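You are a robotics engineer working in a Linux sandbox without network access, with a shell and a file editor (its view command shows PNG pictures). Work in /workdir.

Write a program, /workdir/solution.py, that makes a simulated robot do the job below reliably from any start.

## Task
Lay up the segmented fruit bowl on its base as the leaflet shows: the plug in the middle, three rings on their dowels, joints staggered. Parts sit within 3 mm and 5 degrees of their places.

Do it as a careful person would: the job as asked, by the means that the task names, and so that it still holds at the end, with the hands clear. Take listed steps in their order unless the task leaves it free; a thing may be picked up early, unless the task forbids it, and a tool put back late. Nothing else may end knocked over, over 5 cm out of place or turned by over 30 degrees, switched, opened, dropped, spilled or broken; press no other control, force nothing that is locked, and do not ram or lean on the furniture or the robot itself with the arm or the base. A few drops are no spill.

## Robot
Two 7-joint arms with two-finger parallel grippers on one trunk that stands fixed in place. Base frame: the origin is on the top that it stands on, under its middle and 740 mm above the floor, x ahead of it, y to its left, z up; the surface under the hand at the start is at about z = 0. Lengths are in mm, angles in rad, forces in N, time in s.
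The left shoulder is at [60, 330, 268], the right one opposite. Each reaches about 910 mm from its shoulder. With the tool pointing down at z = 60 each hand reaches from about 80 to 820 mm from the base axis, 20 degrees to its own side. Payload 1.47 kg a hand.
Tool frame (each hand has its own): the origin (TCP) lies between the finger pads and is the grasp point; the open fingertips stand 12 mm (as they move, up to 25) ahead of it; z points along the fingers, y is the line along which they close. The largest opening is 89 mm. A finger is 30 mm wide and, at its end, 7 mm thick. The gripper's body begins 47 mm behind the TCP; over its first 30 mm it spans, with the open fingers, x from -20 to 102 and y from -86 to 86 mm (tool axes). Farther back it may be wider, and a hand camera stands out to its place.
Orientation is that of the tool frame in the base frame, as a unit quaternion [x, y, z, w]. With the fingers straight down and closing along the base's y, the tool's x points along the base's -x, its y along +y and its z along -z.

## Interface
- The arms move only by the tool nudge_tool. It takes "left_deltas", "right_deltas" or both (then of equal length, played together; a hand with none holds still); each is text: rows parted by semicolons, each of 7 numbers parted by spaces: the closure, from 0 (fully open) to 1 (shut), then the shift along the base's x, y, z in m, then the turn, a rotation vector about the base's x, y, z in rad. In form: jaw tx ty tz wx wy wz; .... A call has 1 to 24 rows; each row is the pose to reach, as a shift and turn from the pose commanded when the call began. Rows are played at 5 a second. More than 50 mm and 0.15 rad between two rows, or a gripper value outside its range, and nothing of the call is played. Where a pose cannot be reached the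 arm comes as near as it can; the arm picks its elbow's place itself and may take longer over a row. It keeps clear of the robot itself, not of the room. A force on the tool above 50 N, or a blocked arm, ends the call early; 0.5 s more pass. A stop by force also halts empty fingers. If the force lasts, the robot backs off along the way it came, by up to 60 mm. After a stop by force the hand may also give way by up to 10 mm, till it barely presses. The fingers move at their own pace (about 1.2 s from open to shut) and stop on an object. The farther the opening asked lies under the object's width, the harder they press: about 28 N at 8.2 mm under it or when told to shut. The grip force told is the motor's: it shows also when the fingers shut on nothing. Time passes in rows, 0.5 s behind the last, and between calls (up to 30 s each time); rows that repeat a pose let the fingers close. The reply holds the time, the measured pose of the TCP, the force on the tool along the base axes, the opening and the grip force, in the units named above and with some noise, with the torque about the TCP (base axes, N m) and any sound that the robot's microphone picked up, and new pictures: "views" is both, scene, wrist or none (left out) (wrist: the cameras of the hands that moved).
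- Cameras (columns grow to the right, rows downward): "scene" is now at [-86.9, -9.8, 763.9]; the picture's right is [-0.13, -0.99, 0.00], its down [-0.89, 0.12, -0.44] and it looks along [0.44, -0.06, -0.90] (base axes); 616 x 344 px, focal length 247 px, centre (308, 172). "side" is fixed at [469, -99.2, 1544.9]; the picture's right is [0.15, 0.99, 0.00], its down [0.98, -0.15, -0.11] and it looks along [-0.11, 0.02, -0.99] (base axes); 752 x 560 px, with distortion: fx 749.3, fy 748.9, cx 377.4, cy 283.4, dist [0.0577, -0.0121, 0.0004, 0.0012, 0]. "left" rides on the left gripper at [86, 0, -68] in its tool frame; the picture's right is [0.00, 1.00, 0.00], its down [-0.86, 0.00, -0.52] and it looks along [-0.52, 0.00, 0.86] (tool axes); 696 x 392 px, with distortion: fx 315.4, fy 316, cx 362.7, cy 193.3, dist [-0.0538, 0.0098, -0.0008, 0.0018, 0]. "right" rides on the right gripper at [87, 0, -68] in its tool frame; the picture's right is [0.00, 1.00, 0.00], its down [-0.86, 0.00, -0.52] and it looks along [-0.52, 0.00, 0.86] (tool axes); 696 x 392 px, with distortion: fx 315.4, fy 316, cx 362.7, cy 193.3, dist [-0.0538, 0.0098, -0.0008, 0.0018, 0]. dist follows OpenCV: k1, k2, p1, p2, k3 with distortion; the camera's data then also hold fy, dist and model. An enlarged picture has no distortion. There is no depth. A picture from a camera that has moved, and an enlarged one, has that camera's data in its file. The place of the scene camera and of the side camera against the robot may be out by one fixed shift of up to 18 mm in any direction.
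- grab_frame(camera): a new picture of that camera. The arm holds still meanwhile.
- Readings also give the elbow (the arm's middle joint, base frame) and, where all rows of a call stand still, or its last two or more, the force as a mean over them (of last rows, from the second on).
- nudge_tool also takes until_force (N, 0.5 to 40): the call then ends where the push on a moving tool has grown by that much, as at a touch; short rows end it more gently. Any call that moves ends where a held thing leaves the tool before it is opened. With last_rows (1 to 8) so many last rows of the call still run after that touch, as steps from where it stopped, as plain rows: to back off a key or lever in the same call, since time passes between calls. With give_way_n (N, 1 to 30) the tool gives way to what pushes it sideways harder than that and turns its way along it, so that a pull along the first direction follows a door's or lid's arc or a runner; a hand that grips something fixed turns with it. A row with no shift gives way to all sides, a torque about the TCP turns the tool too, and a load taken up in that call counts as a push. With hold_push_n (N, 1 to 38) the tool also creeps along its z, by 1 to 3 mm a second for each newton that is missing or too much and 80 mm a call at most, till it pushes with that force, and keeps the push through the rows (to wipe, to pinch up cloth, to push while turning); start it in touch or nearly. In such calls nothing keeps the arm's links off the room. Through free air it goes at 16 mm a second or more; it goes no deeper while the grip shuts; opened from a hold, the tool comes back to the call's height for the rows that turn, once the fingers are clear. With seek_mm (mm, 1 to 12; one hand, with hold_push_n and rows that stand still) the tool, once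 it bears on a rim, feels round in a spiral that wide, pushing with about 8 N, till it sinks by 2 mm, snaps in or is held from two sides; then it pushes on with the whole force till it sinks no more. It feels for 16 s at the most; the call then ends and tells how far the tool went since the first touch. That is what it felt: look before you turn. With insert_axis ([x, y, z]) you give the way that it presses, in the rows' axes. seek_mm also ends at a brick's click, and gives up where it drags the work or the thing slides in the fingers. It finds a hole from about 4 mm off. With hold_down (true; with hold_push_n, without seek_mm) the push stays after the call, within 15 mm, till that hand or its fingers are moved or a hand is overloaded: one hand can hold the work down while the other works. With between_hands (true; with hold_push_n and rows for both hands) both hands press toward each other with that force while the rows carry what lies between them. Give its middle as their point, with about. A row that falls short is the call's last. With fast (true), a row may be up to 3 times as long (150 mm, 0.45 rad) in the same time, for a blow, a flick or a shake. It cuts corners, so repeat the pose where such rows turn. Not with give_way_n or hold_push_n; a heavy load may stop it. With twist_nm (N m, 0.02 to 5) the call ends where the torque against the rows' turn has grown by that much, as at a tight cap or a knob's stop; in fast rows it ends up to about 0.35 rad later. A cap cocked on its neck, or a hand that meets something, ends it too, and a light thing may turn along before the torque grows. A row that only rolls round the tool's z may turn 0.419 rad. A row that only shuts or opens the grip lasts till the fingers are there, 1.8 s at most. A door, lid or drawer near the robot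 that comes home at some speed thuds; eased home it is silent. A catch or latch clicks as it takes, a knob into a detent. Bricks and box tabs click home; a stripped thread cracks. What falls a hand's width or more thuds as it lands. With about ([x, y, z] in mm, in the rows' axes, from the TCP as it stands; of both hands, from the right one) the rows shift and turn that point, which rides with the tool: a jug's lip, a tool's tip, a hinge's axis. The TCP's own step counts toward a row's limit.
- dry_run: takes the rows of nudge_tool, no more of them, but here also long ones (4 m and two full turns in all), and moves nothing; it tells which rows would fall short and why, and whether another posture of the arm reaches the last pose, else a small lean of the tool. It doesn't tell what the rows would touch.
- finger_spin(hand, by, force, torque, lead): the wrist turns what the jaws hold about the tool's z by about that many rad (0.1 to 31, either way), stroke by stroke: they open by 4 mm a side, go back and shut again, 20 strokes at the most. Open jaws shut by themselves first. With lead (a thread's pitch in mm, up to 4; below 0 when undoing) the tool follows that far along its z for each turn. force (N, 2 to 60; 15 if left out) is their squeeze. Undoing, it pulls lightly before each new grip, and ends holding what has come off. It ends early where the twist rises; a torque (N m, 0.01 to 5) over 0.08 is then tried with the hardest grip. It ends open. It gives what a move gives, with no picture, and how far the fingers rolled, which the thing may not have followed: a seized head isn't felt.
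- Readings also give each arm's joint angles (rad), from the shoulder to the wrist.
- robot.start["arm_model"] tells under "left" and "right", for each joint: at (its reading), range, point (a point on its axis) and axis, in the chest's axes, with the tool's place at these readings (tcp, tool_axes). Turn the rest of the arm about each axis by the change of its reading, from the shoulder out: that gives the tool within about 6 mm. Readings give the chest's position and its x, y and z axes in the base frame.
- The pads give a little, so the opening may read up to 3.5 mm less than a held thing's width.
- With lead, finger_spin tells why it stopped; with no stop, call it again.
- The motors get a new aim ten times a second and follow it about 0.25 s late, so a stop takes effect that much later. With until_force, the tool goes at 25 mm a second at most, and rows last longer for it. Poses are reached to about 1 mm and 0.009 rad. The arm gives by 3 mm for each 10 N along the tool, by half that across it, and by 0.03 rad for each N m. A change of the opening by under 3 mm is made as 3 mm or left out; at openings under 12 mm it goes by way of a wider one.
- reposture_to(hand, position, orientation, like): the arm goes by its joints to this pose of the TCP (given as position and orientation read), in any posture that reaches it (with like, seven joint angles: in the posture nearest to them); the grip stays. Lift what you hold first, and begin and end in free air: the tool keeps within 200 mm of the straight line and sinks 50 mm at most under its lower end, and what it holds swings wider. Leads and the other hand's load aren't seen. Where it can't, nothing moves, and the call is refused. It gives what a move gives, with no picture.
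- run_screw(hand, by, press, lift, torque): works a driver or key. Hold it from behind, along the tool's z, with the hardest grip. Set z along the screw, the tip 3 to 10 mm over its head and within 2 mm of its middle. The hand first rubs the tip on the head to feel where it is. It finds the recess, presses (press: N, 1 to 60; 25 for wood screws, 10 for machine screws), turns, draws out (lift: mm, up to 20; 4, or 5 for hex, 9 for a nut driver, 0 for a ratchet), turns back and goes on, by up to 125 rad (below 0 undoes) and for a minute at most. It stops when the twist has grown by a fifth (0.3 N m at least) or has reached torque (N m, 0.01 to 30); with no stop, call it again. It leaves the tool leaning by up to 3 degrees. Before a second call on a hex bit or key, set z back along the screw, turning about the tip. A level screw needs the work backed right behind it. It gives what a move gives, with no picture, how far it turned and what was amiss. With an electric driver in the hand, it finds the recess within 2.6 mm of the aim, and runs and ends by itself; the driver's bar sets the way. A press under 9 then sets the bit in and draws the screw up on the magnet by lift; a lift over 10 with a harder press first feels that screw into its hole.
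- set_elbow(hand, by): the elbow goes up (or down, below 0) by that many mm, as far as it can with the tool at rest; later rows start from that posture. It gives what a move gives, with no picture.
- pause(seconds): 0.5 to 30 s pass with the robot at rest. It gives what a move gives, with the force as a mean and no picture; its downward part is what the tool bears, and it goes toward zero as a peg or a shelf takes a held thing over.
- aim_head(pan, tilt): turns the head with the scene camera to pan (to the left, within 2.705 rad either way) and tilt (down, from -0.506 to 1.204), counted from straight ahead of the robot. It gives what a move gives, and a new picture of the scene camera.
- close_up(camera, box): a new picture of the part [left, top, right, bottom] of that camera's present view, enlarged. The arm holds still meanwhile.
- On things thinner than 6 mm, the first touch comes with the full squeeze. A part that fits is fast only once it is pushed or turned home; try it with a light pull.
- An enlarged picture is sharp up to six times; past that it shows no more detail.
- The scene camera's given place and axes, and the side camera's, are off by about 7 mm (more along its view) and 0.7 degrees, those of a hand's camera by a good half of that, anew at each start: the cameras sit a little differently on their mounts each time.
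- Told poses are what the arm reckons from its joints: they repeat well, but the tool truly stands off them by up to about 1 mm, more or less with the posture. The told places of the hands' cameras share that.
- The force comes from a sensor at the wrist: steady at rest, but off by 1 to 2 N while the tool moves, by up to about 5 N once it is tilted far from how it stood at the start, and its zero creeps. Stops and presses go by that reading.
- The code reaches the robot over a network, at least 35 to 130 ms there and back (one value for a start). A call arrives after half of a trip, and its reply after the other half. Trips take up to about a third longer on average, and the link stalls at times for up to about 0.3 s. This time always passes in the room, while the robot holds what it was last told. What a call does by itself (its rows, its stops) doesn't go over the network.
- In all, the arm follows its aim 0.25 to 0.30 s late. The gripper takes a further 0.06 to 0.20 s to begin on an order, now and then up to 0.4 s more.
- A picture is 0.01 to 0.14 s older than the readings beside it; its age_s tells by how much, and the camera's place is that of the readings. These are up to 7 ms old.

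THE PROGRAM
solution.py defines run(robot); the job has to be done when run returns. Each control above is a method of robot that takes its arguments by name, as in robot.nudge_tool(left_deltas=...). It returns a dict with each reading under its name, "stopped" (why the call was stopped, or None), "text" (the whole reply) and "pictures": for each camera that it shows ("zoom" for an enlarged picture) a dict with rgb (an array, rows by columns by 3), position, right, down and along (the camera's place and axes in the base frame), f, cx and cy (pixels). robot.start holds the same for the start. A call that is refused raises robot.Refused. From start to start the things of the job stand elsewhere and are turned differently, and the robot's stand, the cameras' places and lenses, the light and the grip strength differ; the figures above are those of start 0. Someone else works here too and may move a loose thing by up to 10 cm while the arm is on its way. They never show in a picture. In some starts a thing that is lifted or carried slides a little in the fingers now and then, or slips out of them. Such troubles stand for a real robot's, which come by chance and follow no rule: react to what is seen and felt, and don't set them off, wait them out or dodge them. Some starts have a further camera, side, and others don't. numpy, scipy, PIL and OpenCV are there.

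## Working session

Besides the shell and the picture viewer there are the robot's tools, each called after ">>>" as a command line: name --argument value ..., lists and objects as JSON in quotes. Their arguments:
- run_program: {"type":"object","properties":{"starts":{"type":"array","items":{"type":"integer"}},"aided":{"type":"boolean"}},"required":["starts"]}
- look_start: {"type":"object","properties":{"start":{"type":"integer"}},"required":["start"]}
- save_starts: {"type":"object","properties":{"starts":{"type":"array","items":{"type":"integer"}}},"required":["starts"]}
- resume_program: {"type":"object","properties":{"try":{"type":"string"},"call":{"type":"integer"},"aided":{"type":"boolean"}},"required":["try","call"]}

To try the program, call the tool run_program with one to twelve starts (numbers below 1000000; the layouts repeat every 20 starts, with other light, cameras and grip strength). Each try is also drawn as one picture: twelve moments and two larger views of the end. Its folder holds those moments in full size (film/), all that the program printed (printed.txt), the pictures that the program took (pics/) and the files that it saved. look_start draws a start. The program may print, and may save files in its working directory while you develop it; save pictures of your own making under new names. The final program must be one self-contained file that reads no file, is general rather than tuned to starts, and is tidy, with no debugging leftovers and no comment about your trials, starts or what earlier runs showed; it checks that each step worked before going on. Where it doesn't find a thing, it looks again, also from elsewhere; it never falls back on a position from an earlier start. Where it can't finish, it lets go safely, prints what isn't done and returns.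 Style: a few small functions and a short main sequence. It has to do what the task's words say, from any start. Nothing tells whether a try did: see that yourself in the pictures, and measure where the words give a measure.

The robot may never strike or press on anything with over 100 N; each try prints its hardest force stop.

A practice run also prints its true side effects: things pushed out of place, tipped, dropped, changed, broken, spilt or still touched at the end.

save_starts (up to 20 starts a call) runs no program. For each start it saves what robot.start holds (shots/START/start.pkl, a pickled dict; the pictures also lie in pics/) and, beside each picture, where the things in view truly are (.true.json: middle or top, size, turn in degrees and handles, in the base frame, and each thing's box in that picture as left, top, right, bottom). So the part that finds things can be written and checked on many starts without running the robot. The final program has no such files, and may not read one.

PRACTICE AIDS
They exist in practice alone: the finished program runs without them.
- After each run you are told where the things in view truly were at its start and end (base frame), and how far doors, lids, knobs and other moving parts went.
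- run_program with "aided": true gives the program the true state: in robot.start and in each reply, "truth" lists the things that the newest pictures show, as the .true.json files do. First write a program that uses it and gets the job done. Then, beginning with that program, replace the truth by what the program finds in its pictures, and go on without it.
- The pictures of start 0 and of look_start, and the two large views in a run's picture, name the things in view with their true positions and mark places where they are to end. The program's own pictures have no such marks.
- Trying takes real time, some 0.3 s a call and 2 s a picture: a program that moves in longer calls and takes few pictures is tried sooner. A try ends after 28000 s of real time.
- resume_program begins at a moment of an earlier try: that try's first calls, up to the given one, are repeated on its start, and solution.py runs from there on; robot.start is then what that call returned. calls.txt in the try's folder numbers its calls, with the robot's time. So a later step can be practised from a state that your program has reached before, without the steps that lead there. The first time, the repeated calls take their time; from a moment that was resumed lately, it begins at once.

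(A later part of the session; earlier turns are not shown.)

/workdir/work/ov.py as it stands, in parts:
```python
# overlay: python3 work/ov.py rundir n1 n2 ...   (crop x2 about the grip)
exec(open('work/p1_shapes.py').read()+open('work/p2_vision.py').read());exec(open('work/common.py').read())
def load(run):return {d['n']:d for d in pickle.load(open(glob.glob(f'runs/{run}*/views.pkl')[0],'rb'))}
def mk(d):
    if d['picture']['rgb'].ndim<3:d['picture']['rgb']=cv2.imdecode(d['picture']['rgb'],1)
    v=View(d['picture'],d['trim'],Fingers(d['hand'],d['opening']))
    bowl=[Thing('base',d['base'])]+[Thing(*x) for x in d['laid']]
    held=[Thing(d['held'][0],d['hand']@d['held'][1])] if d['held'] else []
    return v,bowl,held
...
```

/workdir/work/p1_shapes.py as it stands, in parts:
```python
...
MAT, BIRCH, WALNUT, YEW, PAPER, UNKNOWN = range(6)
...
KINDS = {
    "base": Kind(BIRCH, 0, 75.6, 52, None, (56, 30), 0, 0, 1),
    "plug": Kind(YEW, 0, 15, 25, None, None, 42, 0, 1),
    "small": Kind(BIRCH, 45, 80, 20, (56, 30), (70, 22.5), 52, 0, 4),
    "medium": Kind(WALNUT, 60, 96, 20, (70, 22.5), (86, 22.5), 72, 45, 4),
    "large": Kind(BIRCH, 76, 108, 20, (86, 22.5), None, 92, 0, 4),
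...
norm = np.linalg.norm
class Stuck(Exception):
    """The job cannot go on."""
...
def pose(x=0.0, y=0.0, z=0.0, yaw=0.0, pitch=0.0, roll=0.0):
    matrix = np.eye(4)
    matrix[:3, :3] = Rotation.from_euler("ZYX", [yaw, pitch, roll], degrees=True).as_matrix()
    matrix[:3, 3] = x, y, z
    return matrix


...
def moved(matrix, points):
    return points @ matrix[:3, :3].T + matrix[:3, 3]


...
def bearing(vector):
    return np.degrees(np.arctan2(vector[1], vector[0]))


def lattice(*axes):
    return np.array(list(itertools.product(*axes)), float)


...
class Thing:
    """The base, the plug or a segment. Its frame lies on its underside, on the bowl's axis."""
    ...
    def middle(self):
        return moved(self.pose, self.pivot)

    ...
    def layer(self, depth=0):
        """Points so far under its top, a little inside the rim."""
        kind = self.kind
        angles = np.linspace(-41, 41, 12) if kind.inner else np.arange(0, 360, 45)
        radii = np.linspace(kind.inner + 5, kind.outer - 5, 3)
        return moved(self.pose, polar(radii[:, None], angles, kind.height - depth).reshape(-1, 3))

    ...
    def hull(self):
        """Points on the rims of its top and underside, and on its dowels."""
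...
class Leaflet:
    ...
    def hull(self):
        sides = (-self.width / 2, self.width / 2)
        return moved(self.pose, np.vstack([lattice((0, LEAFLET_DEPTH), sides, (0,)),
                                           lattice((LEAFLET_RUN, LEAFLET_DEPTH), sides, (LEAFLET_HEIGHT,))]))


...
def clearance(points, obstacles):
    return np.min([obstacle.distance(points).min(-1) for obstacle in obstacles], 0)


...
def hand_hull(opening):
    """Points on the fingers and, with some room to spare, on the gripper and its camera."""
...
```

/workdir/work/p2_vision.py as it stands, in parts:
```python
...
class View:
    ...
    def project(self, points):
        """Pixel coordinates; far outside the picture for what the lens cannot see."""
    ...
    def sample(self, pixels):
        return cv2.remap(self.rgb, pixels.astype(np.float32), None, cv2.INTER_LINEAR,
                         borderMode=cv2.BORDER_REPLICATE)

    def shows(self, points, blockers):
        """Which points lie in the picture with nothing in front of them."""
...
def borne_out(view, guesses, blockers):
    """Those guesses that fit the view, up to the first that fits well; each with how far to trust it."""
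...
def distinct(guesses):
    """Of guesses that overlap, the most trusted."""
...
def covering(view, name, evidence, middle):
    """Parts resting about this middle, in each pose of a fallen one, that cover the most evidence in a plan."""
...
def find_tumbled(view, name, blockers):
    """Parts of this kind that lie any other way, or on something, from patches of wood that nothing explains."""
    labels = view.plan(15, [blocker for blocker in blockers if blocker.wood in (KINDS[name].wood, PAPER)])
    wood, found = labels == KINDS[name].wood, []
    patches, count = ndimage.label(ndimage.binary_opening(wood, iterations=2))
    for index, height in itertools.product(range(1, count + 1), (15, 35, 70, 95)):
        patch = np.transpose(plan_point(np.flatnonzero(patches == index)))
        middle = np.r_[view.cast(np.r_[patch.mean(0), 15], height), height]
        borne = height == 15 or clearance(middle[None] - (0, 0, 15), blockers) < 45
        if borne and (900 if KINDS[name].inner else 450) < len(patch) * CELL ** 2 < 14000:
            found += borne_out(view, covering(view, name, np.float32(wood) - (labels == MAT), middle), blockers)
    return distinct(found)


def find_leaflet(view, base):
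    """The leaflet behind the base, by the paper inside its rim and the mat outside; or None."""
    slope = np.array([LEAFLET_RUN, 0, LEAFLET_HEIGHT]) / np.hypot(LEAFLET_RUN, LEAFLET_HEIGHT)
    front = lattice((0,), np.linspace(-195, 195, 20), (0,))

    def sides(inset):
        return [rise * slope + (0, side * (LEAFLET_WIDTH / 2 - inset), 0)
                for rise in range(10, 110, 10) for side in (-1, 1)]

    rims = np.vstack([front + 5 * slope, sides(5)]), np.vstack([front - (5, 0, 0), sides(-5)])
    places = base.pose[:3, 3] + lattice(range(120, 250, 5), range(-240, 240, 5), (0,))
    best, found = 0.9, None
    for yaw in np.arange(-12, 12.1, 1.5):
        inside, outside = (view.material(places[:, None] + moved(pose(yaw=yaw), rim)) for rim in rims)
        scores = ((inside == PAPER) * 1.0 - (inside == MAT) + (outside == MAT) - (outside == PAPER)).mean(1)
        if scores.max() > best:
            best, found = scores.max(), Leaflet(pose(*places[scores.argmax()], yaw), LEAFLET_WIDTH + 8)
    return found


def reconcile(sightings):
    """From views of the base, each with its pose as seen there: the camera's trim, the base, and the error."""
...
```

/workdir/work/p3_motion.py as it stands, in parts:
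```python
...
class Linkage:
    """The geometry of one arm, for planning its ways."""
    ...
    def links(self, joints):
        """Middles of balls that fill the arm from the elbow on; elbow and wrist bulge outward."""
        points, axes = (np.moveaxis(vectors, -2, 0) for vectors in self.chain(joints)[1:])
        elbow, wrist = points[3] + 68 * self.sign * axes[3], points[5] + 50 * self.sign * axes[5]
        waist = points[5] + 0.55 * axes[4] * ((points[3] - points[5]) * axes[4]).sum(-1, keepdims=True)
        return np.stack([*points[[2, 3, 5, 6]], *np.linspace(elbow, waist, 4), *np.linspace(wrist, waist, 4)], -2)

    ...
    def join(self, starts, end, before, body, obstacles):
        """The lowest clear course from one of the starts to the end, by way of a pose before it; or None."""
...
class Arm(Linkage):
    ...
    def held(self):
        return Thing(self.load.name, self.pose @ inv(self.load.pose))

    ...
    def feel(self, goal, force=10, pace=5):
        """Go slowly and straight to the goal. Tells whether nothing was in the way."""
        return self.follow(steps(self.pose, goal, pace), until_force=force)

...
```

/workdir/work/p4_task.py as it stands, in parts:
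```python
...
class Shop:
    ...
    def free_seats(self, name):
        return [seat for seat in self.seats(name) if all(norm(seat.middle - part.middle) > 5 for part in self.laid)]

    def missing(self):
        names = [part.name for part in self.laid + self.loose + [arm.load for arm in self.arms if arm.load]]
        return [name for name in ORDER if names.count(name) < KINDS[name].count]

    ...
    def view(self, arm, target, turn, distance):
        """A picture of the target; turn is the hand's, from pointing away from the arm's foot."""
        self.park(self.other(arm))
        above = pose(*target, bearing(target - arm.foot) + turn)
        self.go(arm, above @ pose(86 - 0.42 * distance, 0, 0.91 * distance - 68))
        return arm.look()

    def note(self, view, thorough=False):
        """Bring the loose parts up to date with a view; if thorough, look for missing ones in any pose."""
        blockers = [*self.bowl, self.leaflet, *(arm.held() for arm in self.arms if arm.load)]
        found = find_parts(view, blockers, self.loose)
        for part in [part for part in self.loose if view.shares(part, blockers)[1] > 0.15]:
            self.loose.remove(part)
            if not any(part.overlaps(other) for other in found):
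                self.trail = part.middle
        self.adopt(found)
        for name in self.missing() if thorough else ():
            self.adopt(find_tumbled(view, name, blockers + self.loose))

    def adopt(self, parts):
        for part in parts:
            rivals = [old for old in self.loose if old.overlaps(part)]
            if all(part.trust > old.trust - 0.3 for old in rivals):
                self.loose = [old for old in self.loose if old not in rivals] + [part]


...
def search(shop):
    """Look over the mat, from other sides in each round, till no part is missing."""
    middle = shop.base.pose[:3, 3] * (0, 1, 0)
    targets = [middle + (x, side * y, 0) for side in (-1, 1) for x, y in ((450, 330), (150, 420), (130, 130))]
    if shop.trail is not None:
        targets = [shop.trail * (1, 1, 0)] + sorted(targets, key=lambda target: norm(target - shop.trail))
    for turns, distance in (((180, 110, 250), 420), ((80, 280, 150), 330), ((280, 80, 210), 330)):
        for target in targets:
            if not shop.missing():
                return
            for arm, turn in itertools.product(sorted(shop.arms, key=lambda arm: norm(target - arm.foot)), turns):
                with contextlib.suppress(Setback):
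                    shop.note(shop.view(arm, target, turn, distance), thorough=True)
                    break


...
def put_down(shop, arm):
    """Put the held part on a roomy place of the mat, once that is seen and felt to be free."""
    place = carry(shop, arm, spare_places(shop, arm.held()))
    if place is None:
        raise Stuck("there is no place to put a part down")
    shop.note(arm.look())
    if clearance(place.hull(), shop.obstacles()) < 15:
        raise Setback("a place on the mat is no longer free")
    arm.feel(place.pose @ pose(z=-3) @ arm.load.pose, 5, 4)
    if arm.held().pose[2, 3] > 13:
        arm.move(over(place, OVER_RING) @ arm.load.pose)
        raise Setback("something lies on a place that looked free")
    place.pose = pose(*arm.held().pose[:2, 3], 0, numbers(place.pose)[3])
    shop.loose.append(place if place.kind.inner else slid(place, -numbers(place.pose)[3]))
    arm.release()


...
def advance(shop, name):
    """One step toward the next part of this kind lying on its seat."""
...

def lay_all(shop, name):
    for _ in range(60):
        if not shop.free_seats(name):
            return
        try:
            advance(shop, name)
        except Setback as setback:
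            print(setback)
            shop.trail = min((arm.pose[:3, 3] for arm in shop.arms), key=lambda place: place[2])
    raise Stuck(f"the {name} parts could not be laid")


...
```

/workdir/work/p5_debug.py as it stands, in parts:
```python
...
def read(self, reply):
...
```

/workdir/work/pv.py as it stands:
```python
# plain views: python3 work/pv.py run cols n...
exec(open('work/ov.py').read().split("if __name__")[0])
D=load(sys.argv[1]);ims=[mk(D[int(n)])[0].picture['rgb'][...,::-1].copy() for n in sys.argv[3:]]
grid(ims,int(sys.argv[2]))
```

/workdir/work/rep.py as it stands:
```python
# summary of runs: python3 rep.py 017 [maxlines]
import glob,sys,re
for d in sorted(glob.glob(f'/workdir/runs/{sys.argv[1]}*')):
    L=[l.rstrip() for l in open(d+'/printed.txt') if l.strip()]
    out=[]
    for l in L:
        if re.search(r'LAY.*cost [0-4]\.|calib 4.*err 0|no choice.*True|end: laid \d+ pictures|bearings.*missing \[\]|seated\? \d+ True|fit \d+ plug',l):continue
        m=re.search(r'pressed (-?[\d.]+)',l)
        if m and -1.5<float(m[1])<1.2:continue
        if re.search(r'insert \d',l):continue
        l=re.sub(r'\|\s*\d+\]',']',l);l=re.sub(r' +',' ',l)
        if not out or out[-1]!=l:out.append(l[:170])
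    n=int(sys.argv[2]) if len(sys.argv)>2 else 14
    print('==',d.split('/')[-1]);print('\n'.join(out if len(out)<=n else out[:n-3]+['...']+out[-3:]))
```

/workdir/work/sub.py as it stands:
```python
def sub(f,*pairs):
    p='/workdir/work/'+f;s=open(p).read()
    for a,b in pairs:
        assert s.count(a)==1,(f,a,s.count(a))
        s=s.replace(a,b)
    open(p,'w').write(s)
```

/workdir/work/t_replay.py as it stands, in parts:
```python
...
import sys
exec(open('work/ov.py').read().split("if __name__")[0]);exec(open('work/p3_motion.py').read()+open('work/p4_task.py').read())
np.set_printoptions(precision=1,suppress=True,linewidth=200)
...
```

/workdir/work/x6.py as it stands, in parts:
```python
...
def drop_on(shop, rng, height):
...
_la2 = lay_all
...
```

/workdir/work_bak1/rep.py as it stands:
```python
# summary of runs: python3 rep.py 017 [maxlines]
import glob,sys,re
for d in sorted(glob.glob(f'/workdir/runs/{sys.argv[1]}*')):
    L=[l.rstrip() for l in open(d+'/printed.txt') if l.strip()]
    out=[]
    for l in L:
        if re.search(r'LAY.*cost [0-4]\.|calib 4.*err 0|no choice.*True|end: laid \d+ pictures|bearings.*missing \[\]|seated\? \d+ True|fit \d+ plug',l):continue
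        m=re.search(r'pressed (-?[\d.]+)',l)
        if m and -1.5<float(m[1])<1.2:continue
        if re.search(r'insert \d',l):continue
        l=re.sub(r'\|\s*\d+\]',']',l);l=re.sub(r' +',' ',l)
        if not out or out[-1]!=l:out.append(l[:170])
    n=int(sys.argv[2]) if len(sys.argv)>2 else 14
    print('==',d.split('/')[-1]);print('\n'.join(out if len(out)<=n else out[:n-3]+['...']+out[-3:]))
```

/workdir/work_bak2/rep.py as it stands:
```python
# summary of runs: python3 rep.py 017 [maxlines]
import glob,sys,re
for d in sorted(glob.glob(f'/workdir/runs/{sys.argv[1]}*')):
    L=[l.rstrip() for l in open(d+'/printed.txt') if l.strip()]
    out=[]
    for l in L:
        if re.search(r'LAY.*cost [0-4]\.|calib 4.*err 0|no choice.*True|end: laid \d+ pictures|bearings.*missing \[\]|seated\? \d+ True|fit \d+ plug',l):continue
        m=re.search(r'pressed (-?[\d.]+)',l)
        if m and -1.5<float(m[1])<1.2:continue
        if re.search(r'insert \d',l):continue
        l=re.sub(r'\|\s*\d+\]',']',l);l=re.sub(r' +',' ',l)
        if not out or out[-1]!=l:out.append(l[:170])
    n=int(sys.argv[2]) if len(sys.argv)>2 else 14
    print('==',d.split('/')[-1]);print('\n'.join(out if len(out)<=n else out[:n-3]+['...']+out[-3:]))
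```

View /workdir/work/a.png

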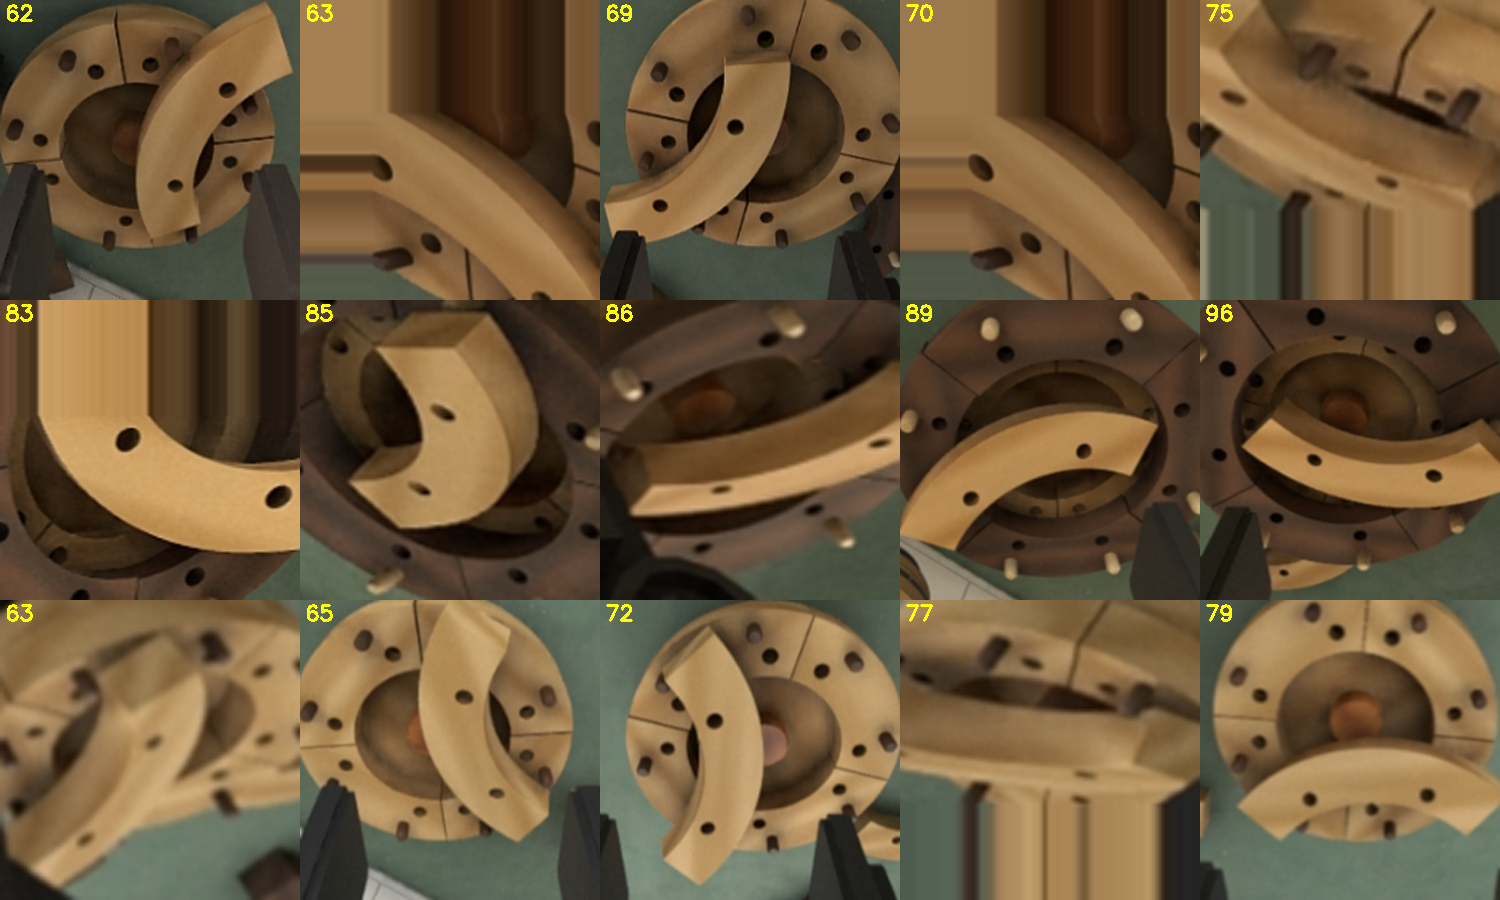

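```bash
cd /workdir && python3 - <<'E'
exec(open('/workdir/work/sub.py').read())
sub('p2_vision.py',
('''            found += borne_out(view, covering(view, name, np.float32(wood) - (labels == MAT), middle), blockers)
    return distinct(found)
''','''            found += borne_out(view, covering(view, name, np.float32(wood) - (labels == MAT), middle), blockers)
    return distinct(part for part in found if rests(part, blockers))


def rests(part, things):
    """Whether the part lies on the mat or on one of the things, and in none of them."""
    inside = clearance(part.layer(10), things) < 0
    return not inside and (part.hull()[:, 2].min() < 5 or clearance(part.hull(), things) < 8)


def find_on_bowl(view, name, bowl):
    """Segments that have fallen on the bowl, which is of the same woods, from their two holes."""
    kind, top = KINDS[name], bowl[-1].middle[2] + 30
    points = (lattice(*[np.arange(-150, 150, 1.5)] * 2, (0,)) + np.r_[bowl[0].pose[:2, 3], top]).reshape(200, 200, 3)
    light = np.log(view.sample(view.project(points)).mean(2) + 10)
    darkness = ndimage.gaussian_filter(ndimage.black_tophat(light, 11), 1.5)
    holes = points[(darkness == ndimage.maximum_filter(darkness, 7)) & (darkness > 0.3)]
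    guesses, mouths = [], Thing(name, None).mouths
    for one, other in itertools.permutations(holes, 2):
        if abs(norm(other - one) / norm(mouths[1] - mouths[0]) - 1) < 0.1:
            where = pose(*(one + other) / 2, bearing(other - one) - 90) @ pose(-mouths[0, 0], 0, -kind.height)
            guesses.append(Thing(name, where @ pose(pitch=0.9)))
    guesses.sort(key=lambda guess: np.log(view.sample(view.project(guess.layer())[None]).mean(2) + 10).std())
    return [part for part in borne_out(view, guesses[:10], bowl) if rests(part, bowl)]
'''))
sub('p4_task.py',
('''            self.adopt(find_tumbled(view, name, blockers + self.loose))
''','''            self.adopt(find_tumbled(view, name, blockers + self.loose))
            if name in self.missing() and name != "plug" and view.shows(self.base.middle[None], []).all():
                self.adopt(find_on_bowl(view, name, self.bowl))
'''),
('''    arm.feel(place.pose @ pose(z=-3) @ arm.load.pose, 5, 4)
    if arm.held().pose[2, 3] > 13:
''','''    if arm.feel(place.pose @ pose(z=10) @ arm.load.pose, 5, 3):
        arm.feel(place.pose @ pose(z=-2) @ arm.load.pose, 5, 1.5)
    if arm.held().hull()[:, 2].min() > 13:
'''),
('''def lay_all(shop, name):
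    for _ in range(60):
        if not shop.free_seats(name):
            return
        try:
            advance(shop, name)
        except Setback as setback:
            print(setback)
            shop.trail = min((arm.pose[:3, 3] for arm in shop.arms), key=lambda place: place[2])
    raise Stuck(f"the {name} parts could not be laid")
''','''def lay_next(shop, name):
    """Lay one more part of this kind."""
    count = len(shop.laid)
    for _ in range(25):
        try:
            advance(shop, name)
        except Setback as setback:
            print(setback)
            shop.trail = min((arm.pose[:3, 3] for arm in shop.arms), key=lambda place: place[2])
        if len(shop.laid) > count:
            return
    raise Stuck(f"a {name} part could not be laid")
'''),
('''            lay_all(shop, name)
''','''            while shop.free_seats(name):
                lay_next(shop, name)
'''),
('''for x, y in ((450, 330), (150, 420), (130, 130))]
''','''for x, y in ((450, 330), (150, 420), (130, 130))]
    targets.append(shop.base.middle)
'''))
E
cat > work/t_bowl.py <<'E'
exec(open('work/ov.py').read().split("if __name__")[0])
np.set_printoptions(precision=0,suppress=True,linewidth=200)
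D=load(sys.argv[1])
for n in range(int(sys.argv[2]),int(sys.argv[3])):
    if D[n]['held']:continue
    v,bowl,_=mk(D[n]);t=time.time()
    if not v.shows(bowl[0].middle[None],[]).all():continue
    odd=[p for name in sys.argv[4:] for p in find_on_bowl(v,name,bowl)]
    print(n,'d%.0f %.1fs'%(norm(v.eye-bowl[0].middle),time.time()-t),' | '.join('%s %s up%s t%.2f'%(p.name[0],p.middle,np.degrees(np.arccos(p.pose[2,2])).round(),p.trust) for p in odd),end='; ')
print()
E
python3 work/t_bowl.py 033_start2 55 76 large small; python3 work/t_bowl.py 033_start6 80 100 large small; python3 work/t_bowl.py 033_start8 60 80 large medium; python3 work/pv.py 033_start2 2 59 66
```

```text
55 d399 0.5s l [315. 110.  82.] up1.0 t1.08; 56 d403 0.6s ; 58 d536 1.0s l [314. 111.  82.] up1.0 t0.75; 59 d590 0.8s ; 61 d697 1.7s s [406. 135.  76.] up2.0 t0.32; 62 d326 0.4s l [316. 110.  82.] up1.0 t1.28; 63 d347 1.1s l [315. 109.  81.] up1.0 t0.99; 65 d561 0.5s ; 69 d302 0.6s l [315. 109.  81.] up0.0 t1.19; 70 d347 1.2s l [315. 109.  81.] up1.0 t0.97; 75 d629 1.0s l [321. 106.  80.] up1.0 t0.30; 
82 d413 1.5s ; 83 d408 1.1s ; 85 d534 1.7s ; 86 d585 1.2s ; 89 d311 0.8s l [359.  83.  96.] up15.0 t1.33; 96 d305 0.8s l [358.  82.  96.] up15.0 t1.32; 
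60 d395 0.9s ; 61 d578 1.7s ; 62 d527 1.1s l [330. 115.  85.] up12.0 t0.64; 63 d686 1.7s ; 65 d307 1.7s l [332. 113.  87.] up11.0 t1.17; 69 d550 1.4s ; 72 d299 1.5s l [331. 113.  87.] up11.0 t1.18; 77 d624 0.7s ; 79 d382 1.5s l [332. 113.  87.] up13.0 t1.00; 
```

View /workdir/work/a.png

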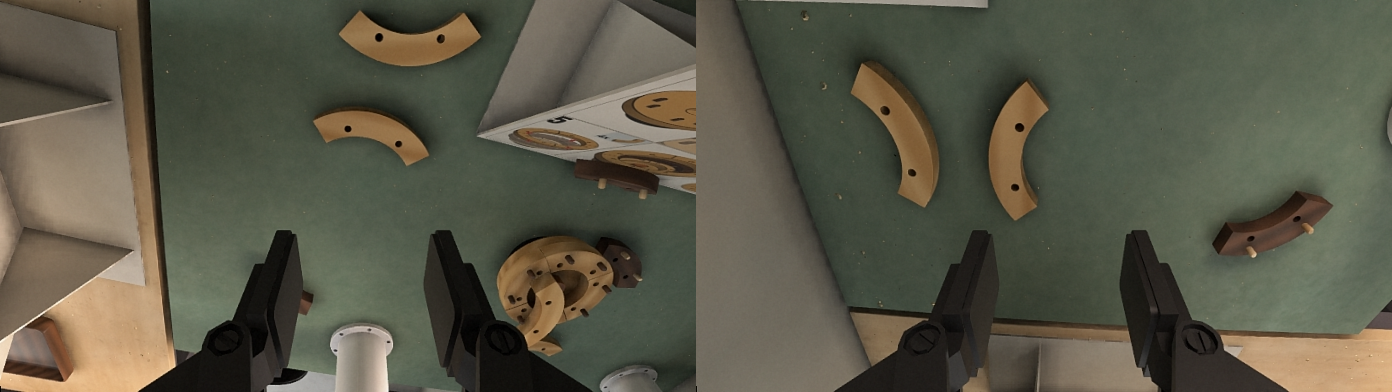

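```bash
cd /workdir && python3 - <<'E'
exec(open('/workdir/work/sub.py').read())
sub('p2_vision.py',
('''    kind, top = KINDS[name], bowl[-1].middle[2] + 30
''','''    kind, top = KINDS[name], bowl[-1].middle[2] + 30
    if not kind.holes or norm(view.eye - bowl[0].middle) > 460 or not view.shows(bowl[0].middle[None], []).all():
        return []
'''))
sub('p4_task.py',
('''            if name in self.missing() and name != "plug" and view.shows(self.base.middle[None], []).all():
                self.adopt(find_on_bowl(view, name, self.bowl))
''','''        for name in self.missing() if thorough else ():
            self.adopt(find_on_bowl(view, name, self.bowl))
'''))
s=open('work/x5.py').read().split('_gb2 =')[0]
s+='''_la2 = lay_next
def lay_next(shop, name):
    rng = np.random.default_rng(int(shop.loose[0].middle[0] * 100))
    if name != 'plug' and len(shop.laid) in (1, 5, 9):
        try: drop_on(shop, rng, KINDS[name].seat + 18)
        except ValueError: pass
    _la2(shop, name)
'''
open('work/x6.py','w').write(s)
E
grep -n "top = \|^KINDS\|bowl\[-1\]" work/p2_vision.py; cat work/p[1-5]*.py work/x6.py > solution.py
```

```text
300:    kind, top = KINDS[name], bowl[-1].middle[2] + 30
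```

>>> run_program --starts '[2,6,8,10,13]'

```text
start 2: the program ran to its end; ended at 986 s after 611 calls; force stops 0; side effects: none; picture: runs/034_start2/film.png
truly, at the start (base frame, mm): yew plug middle [159.0, 149.0, 13.0], turned 7.0 degrees; small birch segment middle [260.0, 295.0, 16.0], turned 10.0 degrees; small birch segment middle [396.0, 452.0, 16.0], turned -2.0 degrees; small birch segment middle [174.0, -202.0, 16.0], turned -129.0 degrees; small birch segment middle [584.0, -183.0, 16.0], turned 101.0 degrees; medium walnut segment middle [190.0, 496.0, 16.0], turned 127.0 degrees; medium walnut segment middle [386.0, 267.0, 16.0], turned -65.0 degrees; medium walnut segment middle [384.0, -32.0, 16.0], turned -33.0 degrees; medium walnut segment middle [534.0, -278.0, 16.0], turned 83.0 degrees; large birch segment middle [607.0, 425.0, 10.0], turned -166.0 degrees; large birch segment middle [493.0, 431.0, 10.0], turned -2.0 degrees; large birch segment middle [145.0, 5.0, 10.0], turned 12.0 degrees; large birch segment middle [367.0, -289.0, 10.0], turned 1.0 degrees; bowl leaflet middle [622.0, 93.0, 133.0], turned -89.0 degrees
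truly, at the end (base frame, mm): yew plug middle [350.0, 107.0, 55.0], turned 168.0 degrees; small birch segment middle [406.0, 107.0, 68.0], turned 0.0 degrees; small birch segment middle [294.0, 107.0, 68.0], turned -180.0 degrees; small birch segment middle [350.0, 51.0, 68.0], turned -90.0 degrees; small birch segment middle [350.0, 163.0, 68.0], turned 90.0 degrees; medium walnut segment middle [399.0, 58.0, 88.0], turned -45.0 degrees; medium walnut segment middle [301.0, 156.0, 88.0], turned 135.0 degrees; medium walnut segment middle [301.0, 58.0, 88.0], turned -135.0 degrees; medium walnut segment middle [399.0, 156.0, 88.0], turned 45.0 degrees; large birch segment middle [350.0, 188.0, 102.0], turned 90.0 degrees; large birch segment middle [269.0, 107.0, 102.0], turned 180.0 degrees; large birch segment middle [431.0, 107.0, 102.0], turned 0.0 degrees; large birch segment middle [351.0, 26.0, 102.0], turned -90.0 degrees; rack leaflet middle [322.0, 841.0, 133.0], turned 180.0 degrees
                                                                                                                                                                                                                                                                                                                                                                                                                                                                                                                                                                                                                                                                                                                                                                                                                                                                                                                                                                                                                                                                                                                                                                                                                                                                                                                                                                                                                                         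                                                                                                                                                                                                                                                                                                                                                                                                                                                                                                                                                                                                                                                                                                                                                                                                                                                                                                                                                                                                                                                                                                 
[ 986|1013] end: laid 13 picks 21 gap 5 room right 513.7

start 6: the program ran to its end; ended at 811 s after 546 calls; force stops 0; side effects: none; picture: runs/034_start6/film.png
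truly, at the start (base frame, mm): yew plug middle [249.0, 47.0, 13.0], turned -70.0 degrees; small birch segment middle [199.0, 431.0, 16.0], turned -76.0 degrees; small birch segment middle [344.0, 469.0, 16.0], turned 75.0 degrees; small birch segment middle [239.0, -223.0, 16.0], turned 39.0 degrees; small birch segment middle [472.0, -26.0, 16.0], turned 10.0 degrees; medium walnut segment middle [281.0, 574.0, 16.0], turned -90.0 degrees; medium walnut segment middle [209.0, 161.0, 16.0], turned -84.0 degrees; medium walnut segment middle [371.0, -47.0, 16.0], turned -10.0 degrees; medium walnut segment middle [555.0, -326.0, 16.0], turned 159.0 degrees; large birch segment middle [366.0, 302.0, 10.0], turned 9.0 degrees; large birch segment middle [449.0, 459.0, 10.0], turned 1.0 degrees; large birch segment middle [235.0, -17.0, 10.0], turned -88.0 degrees; large birch segment middle [421.0, -298.0, 10.0], turned 162.0 degrees; bowl leaflet middle [630.0, 83.0, 133.0], turned -91.0 degrees
truly, at the end (base frame, mm): yew plug middle [350.0, 107.0, 55.0], turned 90.0 degrees; small birch segment middle [350.0, 163.0, 68.0], turned 90.0 degrees; small birch segment middle [294.0, 107.0, 68.0], turned -180.0 degrees; small birch segment middle [350.0, 51.0, 68.0], turned -90.0 degrees; small birch segment middle [406.0, 107.0, 68.0], turned 0.0 degrees; medium walnut segment middle [301.0, 156.0, 88.0], turned 135.0 degrees; medium walnut segment middle [399.0, 59.0, 88.0], turned -45.0 degrees; medium walnut segment middle [399.0, 157.0, 88.0], turned 45.0 degrees; medium walnut segment middle [301.0, 58.0, 88.0], turned -135.0 degrees; large birch segment middle [350.0, 27.0, 102.0], turned -90.0 degrees; large birch segment middle [269.0, 107.0, 102.0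], turned -180.0 degrees; large birch segment middle [431.0, 108.0, 102.0], turned 0.0 degrees; large birch segment middle [349.0, 188.0, 102.0], turned 90.0 degrees; rack leaflet middle [322.0, 841.0, 133.0], turned 180.0 degrees
                                                                                                                                                                                                                                                                                                                                                                                                                                                                                                                                                                                                                                                                                                                                                                                                                                                                                                                                                                                                                                                                                                                                                                                                                                                                                                                                                                                                                                                                                                                                                                                                                                                                                                                                                                                                                                                                                                                                                                                                                                                                                                                                                                                                                                                         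                                                                                                                                                                                                                                                                                 
[ 811| 853] end: laid 13 picks 20 gap 1 room right 784.0

start 8: the program ran to its end; ended at 889 s after 564 calls; force stops 0; side effects: none; picture: runs/034_start8/film.png
truly, at the start (base frame, mm): yew plug middle [364.0, 203.0, 13.0], turned -142.0 degrees; small birch segment middle [218.0, 408.0, 16.0], turned -107.0 degrees; small birch segment middle [152.0, 228.0, 16.0], turned -103.0 degrees; small birch segment middle [134.0, -201.0, 16.0], turned 82.0 degrees; small birch segment middle [152.0, -20.0, 16.0], turned -71.0 degrees; medium walnut segment middle [271.0, 574.0, 16.0], turned -6.0 degrees; medium walnut segment middle [482.0, 333.0, 16.0], turned -10.0 degrees; medium walnut segment middle [555.0, -260.0, 16.0], turned 40.0 degrees; medium walnut segment middle [446.0, -258.0, 16.0], turned 0.0 degrees; large birch segment middle [367.0, 322.0, 10.0], turned -6.0 degrees; large birch segment middle [480.0, 581.0, 10.0], turned 37.0 degrees; large birch segment middle [428.0, -65.0, 10.0], turned -108.0 degrees; large birch segment middle [370.0, -272.0, 10.0], turned 4.0 degrees; bowl leaflet middle [633.0, 90.0, 133.0], turned -90.0 degrees
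truly, at the end (base frame, mm): yew plug middle [350.0, 107.0, 55.0], turned -113.0 degrees; small birch segment middle [406.0, 107.0, 68.0], turned 0.0 degrees; small birch segment middle [350.0, 51.0, 68.0], turned -90.0 degrees; small birch segment middle [350.0, 163.0, 68.0], turned 90.0 degrees; small birch segment middle [294.0, 107.0, 68.0], turned -180.0 degrees; medium walnut segment middle [302.0, 156.0, 88.0], turned 135.0 degrees; medium walnut segment middle [302.0, 58.0, 88.0], turned -135.0 degrees; medium walnut segment middle [400.0, 58.0, 88.0], turned -44.0 degrees; medium walnut segment middle [399.0, 156.0, 88.0], turned 45.0 degrees; large birch segment middle [270.0, 107.0, 102.0], turned 180.0 degrees; large birch segment middle [431.0, 107.0, 102.0], turned 0.0 degrees; large birch segment middle [351.0, 26.0, 102.0], turned -90.0 degrees; large birch segment middle [351.0, 188.0, 102.0], turned 90.0 degrees; rack leaflet middle [322.0, 841.0, 133.0], turned 180.0 degrees
                                                                                                                                                                                                                                                                                                                                                                                                                                                                                                                                                                                                                                                                                                                                                                                                                                                                                                                                                                                                                                                                                                                                                                                                                                                                                                                                                                                                                                        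                                                                                                                                                                                                                                                                                                                                                                                                                                                                                                                                                                                                                                                                                                                                                                                                                                                                                                                                                                                                                                                                                                  
[ 889| 891] end: laid 13 picks 21 gap 5 room right 511.9

start 10: the program ran to its end; ended at 852 s after 563 calls; force stops 0; side effects: none; picture: runs/034_start10/film.png
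truly, at the start (base frame, mm): yew plug middle [147.0, 95.0, 13.0], turned 168.0 degrees; small birch segment middle [231.0, 197.0, 16.0], turned -152.0 degrees; small birch segment middle [337.0, 491.0, 16.0], turned 1.0 degrees; small birch segment middle [191.0, 22.0, 16.0], turned -85.0 degrees; small birch segment middle [510.0, -175.0, 16.0], turned 105.0 degrees; medium walnut segment middle [261.0, 408.0, 16.0], turned -177.0 degrees; medium walnut segment middle [445.0, 315.0, 16.0], turned 2.0 degrees; medium walnut segment middle [387.0, -44.0, 16.0], turned -166.0 degrees; medium walnut segment middle [547.0, -295.0, 16.0], turned -120.0 degrees; large birch segment middle [353.0, 316.0, 10.0], turned -8.0 degrees; large birch segment middle [549.0, 469.0, 10.0], turned -109.0 degrees; large birch segment middle [228.0, -148.0, 10.0], turned 98.0 degrees; large birch segment middle [314.0, -293.0, 10.0], turned 143.0 degrees; bowl leaflet middle [602.0, 170.0, 133.0], turned -87.0 degrees
truly, at the end (base frame, mm): yew plug middle [350.0, 107.0, 55.0], turned -33.0 degrees; small birch segment middle [294.0, 107.0, 68.0], turned -180.0 degrees; small birch segment middle [350.0, 51.0, 68.0], turned -90.0 degrees; small birch segment middle [406.0, 107.0, 68.0], turned 0.0 degrees; small birch segment middle [350.0, 163.0, 68.0], turned 90.0 degrees; medium walnut segment middle [399.0, 57.0, 88.0], turned -45.0 degrees; medium walnut segment middle [302.0, 156.0, 88.0], turned 135.0 degrees; medium walnut segment middle [399.0, 155.0, 88.0], turned 45.0 degrees; medium walnut segment middle [301.0, 58.0, 88.0], turned -135.0 degrees; large birch segment middle [350.0, 187.0, 102.0], turned 90.0 degrees; large birch segment middle [350.0, 26.0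, 102.0], turned -90.0 degrees; large birch segment middle [269.0, 107.0, 102.0], turned 180.0 degrees; large birch segment middle [431.0, 106.0, 102.0], turned -1.0 degrees; bowl leaflet middle [602.0, 170.0, 133.0], turned -87.0 degrees; rack leaflet middle [322.0, 841.0, 133.0], turned 180.0 degrees
                                                                                                                                                                                                                                                                                                                                                                                                                                                                                                                                                                                                                                                                                                                                                                                                                                                                                                                                                                                                                                                                                                                                                                                                                                                                                                                                                                                                                                                                                                                                                                                                                                                                                                                                                                                                                                                                                                                                                                                                                                                                                                                                                                                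                                                                                                                                                                                                                                                                                                                                                          
[ 852| 860] end: laid 13 picks 21 gap 3 room right 611.1

start 13: the program ran to its end; ended at 904 s after 582 calls; force stops 0; side effects: none; picture: runs/034_start13/film.png
truly, at the start (base frame, mm): yew plug middle [459.0, 83.0, 13.0], turned 53.0 degrees; small birch segment middle [234.0, 287.0, 16.0], turned -37.0 degrees; small birch segment middle [324.0, 514.0, 16.0], turned 171.0 degrees; small birch segment middle [261.0, -335.0, 16.0], turned 160.0 degrees; small birch segment middle [550.0, -244.0, 16.0], turned 165.0 degrees; medium walnut segment middle [189.0, 421.0, 16.0], turned 103.0 degrees; medium walnut segment middle [417.0, 259.0, 16.0], turned -22.0 degrees; medium walnut segment middle [107.0, 54.0, 16.0], turned -172.0 degrees; medium walnut segment middle [379.0, -62.0, 16.0], turned 54.0 degrees; large birch segment middle [168.0, 542.0, 10.0], turned -114.0 degrees; large birch segment middle [491.0, 454.0, 10.0], turned 134.0 degrees; large birch segment middle [222.0, -184.0, 10.0], turned -94.0 degrees; large birch segment middle [418.0, -240.0, 10.0], turned 30.0 degrees; bowl leaflet middle [619.0, 80.0, 133.0], turned -87.0 degrees
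truly, at the end (base frame, mm): yew plug middle [350.0, 107.0, 55.0], turned 94.0 degrees; small birch segment middle [350.0, 163.0, 68.0], turned 90.0 degrees; small birch segment middle [294.0, 107.0, 68.0], turned -180.0 degrees; small birch segment middle [350.0, 51.0, 68.0], turned -90.0 degrees; small birch segment middle [406.0, 107.0, 68.0], turned 1.0 degrees; medium walnut segment middle [399.0, 58.0, 88.0], turned -45.0 degrees; medium walnut segment middle [300.0, 156.0, 88.0], turned 135.0 degrees; medium walnut segment middle [302.0, 58.0, 88.0], turned -135.0 degrees; medium walnut segment middle [399.0, 156.0, 88.0], turned 45.0 degrees; large birch segment middle [349.0, 188.0, 102.0], turned 90.0 degrees; large birch segment middle [431.0, 108.0, 102.0], turned 0.0 degrees; large birch segment middle [351.0, 26.0, 102.0], turned -89.0 degrees; large birch segment middle [269.0, 107.0, 102.0], turned -179.0 degrees; rack leaflet middle [322.0, 841.0, 133.0], turned 180.0 degrees
                                                                                                                                                                                                                                                                                                                                                                                                                                                                                                                                                                                                                                                                                                                                                                                                                                                                                                                                                                                                                                                                                                                                                                                                                                                                                                                                                                                                                                         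                                                                                                                                                                                                                                                                                                                                                                                                                                                                                                                                                                                                                                                                                                                                                                                                                                                                                                                                                                                                                                                                                                 
[ 904| 892] end: laid 13 picks 21 gap 4 room right 615.5
```

```bash
cd /workdir && python3 work/rep.py 034 400 | cut -c1-150 | grep -v "held\|seated\|fit \|between\|note\|FETCH\|LAY\|joints differ" | awk '/^==/{n=0} n++<14'
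```

```text
== 034_start10
[ 131] pressed 1.3
[ 155] DROP large on bowl [310. 98. 70.]
[ 160] AFTER [] []
[ 227] LOST [ 377.7 384.3 150.8 -137.5 0.3 -0.4] 0.0 after 2.7 s (224.6, array([341.4, 490.7, 72.7]))
a small part slipped out of the left hand
[ 303] no choice [('small', array([225., 196.]))] False 2.6s
[ 414] DROP medium on bowl [389. 72. 90.]
[ 424] AFTER [] [('medium', [385.0, 78.0, 89.0])]
[ 626] DROP large on bowl [329. 103. 110.]
[ 635] AFTER [] [('large', [326.0, 105.0, 104.0])]
[ 774] LOST [ 305.1 -286.6 150.2 52.5 0.1 0.1] 0.4 after 1.6 s (772.1, array([ 305.6, -286.4, 73.2]))
a large part slipped out of the right hand
[ 852] end: laid 13 picks 21 gap 3 room right 611.1
== 034_start13
[ 104] insert None [350. 107. 54.] [-3.1 -0.1 5.2 0.9 -6.5 -0.3] [ 2.4 -2.7 3.2] w 29.9
[ 157] DROP large on bowl [334. 108. 70.]
[ 162] AFTER [] [('large', [325.0, 104.0, 70.0])]
[ 189] MEET left [382.7 -47.3 168.5 144.6 6.2 48.9] grip [ 94.3 20. 33.5 -78. 0. -12. ] 1.5s
a small part was not gripped
a small part was not gripped
[ 483] DROP large on bowl [345. 125. 90.]
[ 489] AFTER [] [('large', [355.0, 103.0, 83.0])]
[ 703] DROP large on bowl [400. 147. 110.]
[ 714] AFTER [] [('large', [406.0, 148.0, 102.0])]
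[ 904] end: laid 13 picks 21 gap 4 room right 615.5
== 034_start2
[ 158] DROP large on bowl [309. 121. 70.]
[ 167] AFTER [] [('large', [310.0, 114.0, 66.0])]
a large part is not where it was
[ 414] DROP medium on bowl [327. 56. 90.]
[ 424] AFTER [] [('medium', [344.0, 64.0, 81.0])]
the right arm has no clear way
[ 646] DROP large on bowl [324. 148. 110.]
[ 790] AFTER [] [('large', [324.0, 131.0, 94.0])]
[ 866] insert None [349. 15. 102.] [-0.6 -0.9 10.8 0.1 0.2 -0.2] [0.2 0.3 0.3] w 33.2
[ 873] insert None [349. 15. 102.] [-0.7 -0.5 10.5 0.2 -0.1 -0.4] [-0.1 0.7 -0.9] w 33.2
[ 939] LOST [596.7 468.2 149.8 -75.2 0.2 0. ] 0.0 after 2.7 s (936.6, array([596.6, 422.8, 72.8]))
a large part slipped out of the left hand
[ 986] end: laid 13 picks 21 gap 5 room right 513.7
== 034_start6
[ 142] DROP large on bowl [288. 72. 70.]
[ 148] AFTER [] [('large', [260.0, 45.0, 33.0])]
a large part is not where it was
a large part is not where it was
[ 223] MEET right [412.2 -93.1 185.2 -16.8 -13.3 44.3] grip [ 76.4 -59. 36.4 -124. 15. -12. ] 0.9s
[ 440] DROP large on bowl [377. 71. 90.]
[ 446] AFTER [] [('large', [353.0, 70.0, 83.0])]
[ 662] DROP large on bowl [323. 82. 110.]
[ 667] AFTER [] [('large', [325.0, 86.0, 96.0])]
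[ 811] end: laid 13 picks 20 gap 1 room right 784.0
== 034_start8
a plug part is not where it was
[ 178] DROP medium on bowl [334. 109. 70.]
[ 184] AFTER [] [('medium', [299.0, 108.0, 65.0])]
[ 493] DROP large on bowl [293. 131. 90.]
[ 502] AFTER [] []
[ 665] DROP large on bowl [385. 60. 110.]
[ 690] AFTER [] [('large', [361.0, 77.0, 93.0])]
[ 889] end: laid 13 picks 21 gap 5 room right 511.9
```

```bash
cd /workdir && cat > work/t_gap.py <<'E'
import sys,glob,pickle
exec(''.join(open(f).read() for f in sorted(glob.glob('work/p[1-4]*.py'))))
np.set_printoptions(precision=0,suppress=True,linewidth=200)
for d in sorted(glob.glob(f'runs/{sys.argv[1]}*')):
    st,M=pickle.load(open(d+'/moves.pkl','rb'));B=pickle.load(open(d+'/views.pkl','rb'))[-1]['base'][:3,3]
    A={s:Linkage(st,s) for s in('left','right')};best={}
    for side,j,p,poses,j2,p2,r in M:
        for what,pts,rad in (('link',A[side].links(j2),50),('hand',moved(p2,hand_hull(40)),0)):
            x,y,z=(pts-B).T;X,Y,Z=pts.T
            for nm,g in dict(back=398-x,wall=y+603,upper=np.maximum(y+567,183-z),sill=np.max([y+514,abs(z-198)-15,x-200],0),bench=np.maximum(630-y,z-270),pole=np.hypot(X+0.15*(Z-110),Y)-25,bracket=np.max([abs(X)-71,abs(Y)-29,abs(Z-93)-21],0)).items():
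                k=(what,nm)
                if g.min()-rad<best.get(k,(15,))[0]:best[k]=(round(g.min()-rad),side[0],int(g.argmin()),(pts[g.argmin()]-B))
    print(d[5:],best)
E
python3 work/t_gap.py 034; python3 work/t_gap.py 031
```

```text
034_start10 {('link', 'upper'): (9, 'r', 4, array([-242., -508.,  561.]))}
034_start13 {('hand', 'sill'): (7, 'r', 501, array([-117., -507.,  185.])), ('link', 'pole'): (4, 'r', 7, array([-337., -155.,  438.])), ('hand', 'bracket'): (9, 'r', 390, array([-305.,  -69.,   81.]))}
034_start2 {('link', 'sill'): (13, 'r', 8, array([ -47., -451.,  274.])), ('link', 'upper'): (5, 'r', 4, array([-174., -512.,  541.])), ('hand', 'bracket'): (15, 'r', 310, array([-263., -107.,   84.]))}
034_start6 {('link', 'upper'): (4, 'r', 4, array([-351., -513.,  557.])), ('link', 'sill'): (12, 'r', 8, array([  -9., -461.,  275.]))}
034_start8 {('link', 'upper'): (6, 'r', 4, array([-261., -511.,  563.]))}
031_start44 {('link', 'upper'): (3, 'r', 8, array([ -65., -514.,  385.])), ('hand', 'sill'): (11, 'r', 469, array([ -38., -503.,  217.])), ('link', 'sill'): (9, 'r', 8, array([ -98., -477.,  272.]))}
031_start45 {('link', 'upper'): (9, 'r', 4, array([-275., -508.,  565.])), ('link', 'bracket'): (9, 'l', 3, array([-253., -195.,  140.])), ('link', 'sill'): (11, 'r', 8, array([ -67., -470.,  274.]))}
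031_start46 {('link', 'upper'): (13, 'r', 4, array([-214., -504.,  556.])), ('link', 'sill'): (11, 'r', 8, array([  -7., -462.,  274.]))}
031_start47 {('hand', 'sill'): (12, 'r', 528, array([  44., -502.,  196.])), ('link', 'upper'): (9, 'r', 4, array([-236., -508.,  560.])), ('link', 'sill'): (12, 'r', 8, array([ -31., -491.,  275.]))}
031_start48 {('link', 'upper'): (6, 'r', 4, array([-261., -511.,  563.]))}
031_start49 {('link', 'upper'): (7, 'r', 4, array([-450., -510.,  462.])), ('hand', 'sill'): (10, 'r', 530, array([  -9., -504.,  211.])), ('link', 'sill'): (12, 'r', 8, array([ -95., -452.,  274.]))}
031_start50 {}
031_start51 {('hand', 'sill'): (13, 'l', 530, array([ -64., -501.,  195.]))}
031_start53 {('hand', 'bracket'): (8, 'r', 51, array([-284.,  -69.,   67.])), ('link', 'upper'): (9, 'r', 4, array([-253., -508.,  563.])), ('link', 'sill'): (12, 'r', 8, array([   9., -463.,  275.]))}
031_start55 {('hand', 'bracket'): (12, 'l', 527, array([-267., -105.,  110.])), ('link', 'sill'): (12, 'r', 8, array([ -12., -453.,  275.]))}
031_start56 {('hand', 'sill'): (9, 'l', 508, array([ -68., -505.,  177.])), ('link', 'pole'): (12, 'l', 7, array([-314.,  -79.,  426.])), ('link', 'upper'): (7, 'r', 4, array([-318., -510.,  563.]))}
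031_start57 {('hand', 'upper'): (9, 'r', 500, array([-351., -558.,  377.])), ('link', 'bench'): (15, 'l', 9, array([-128.,  565.,  330.]))}
```

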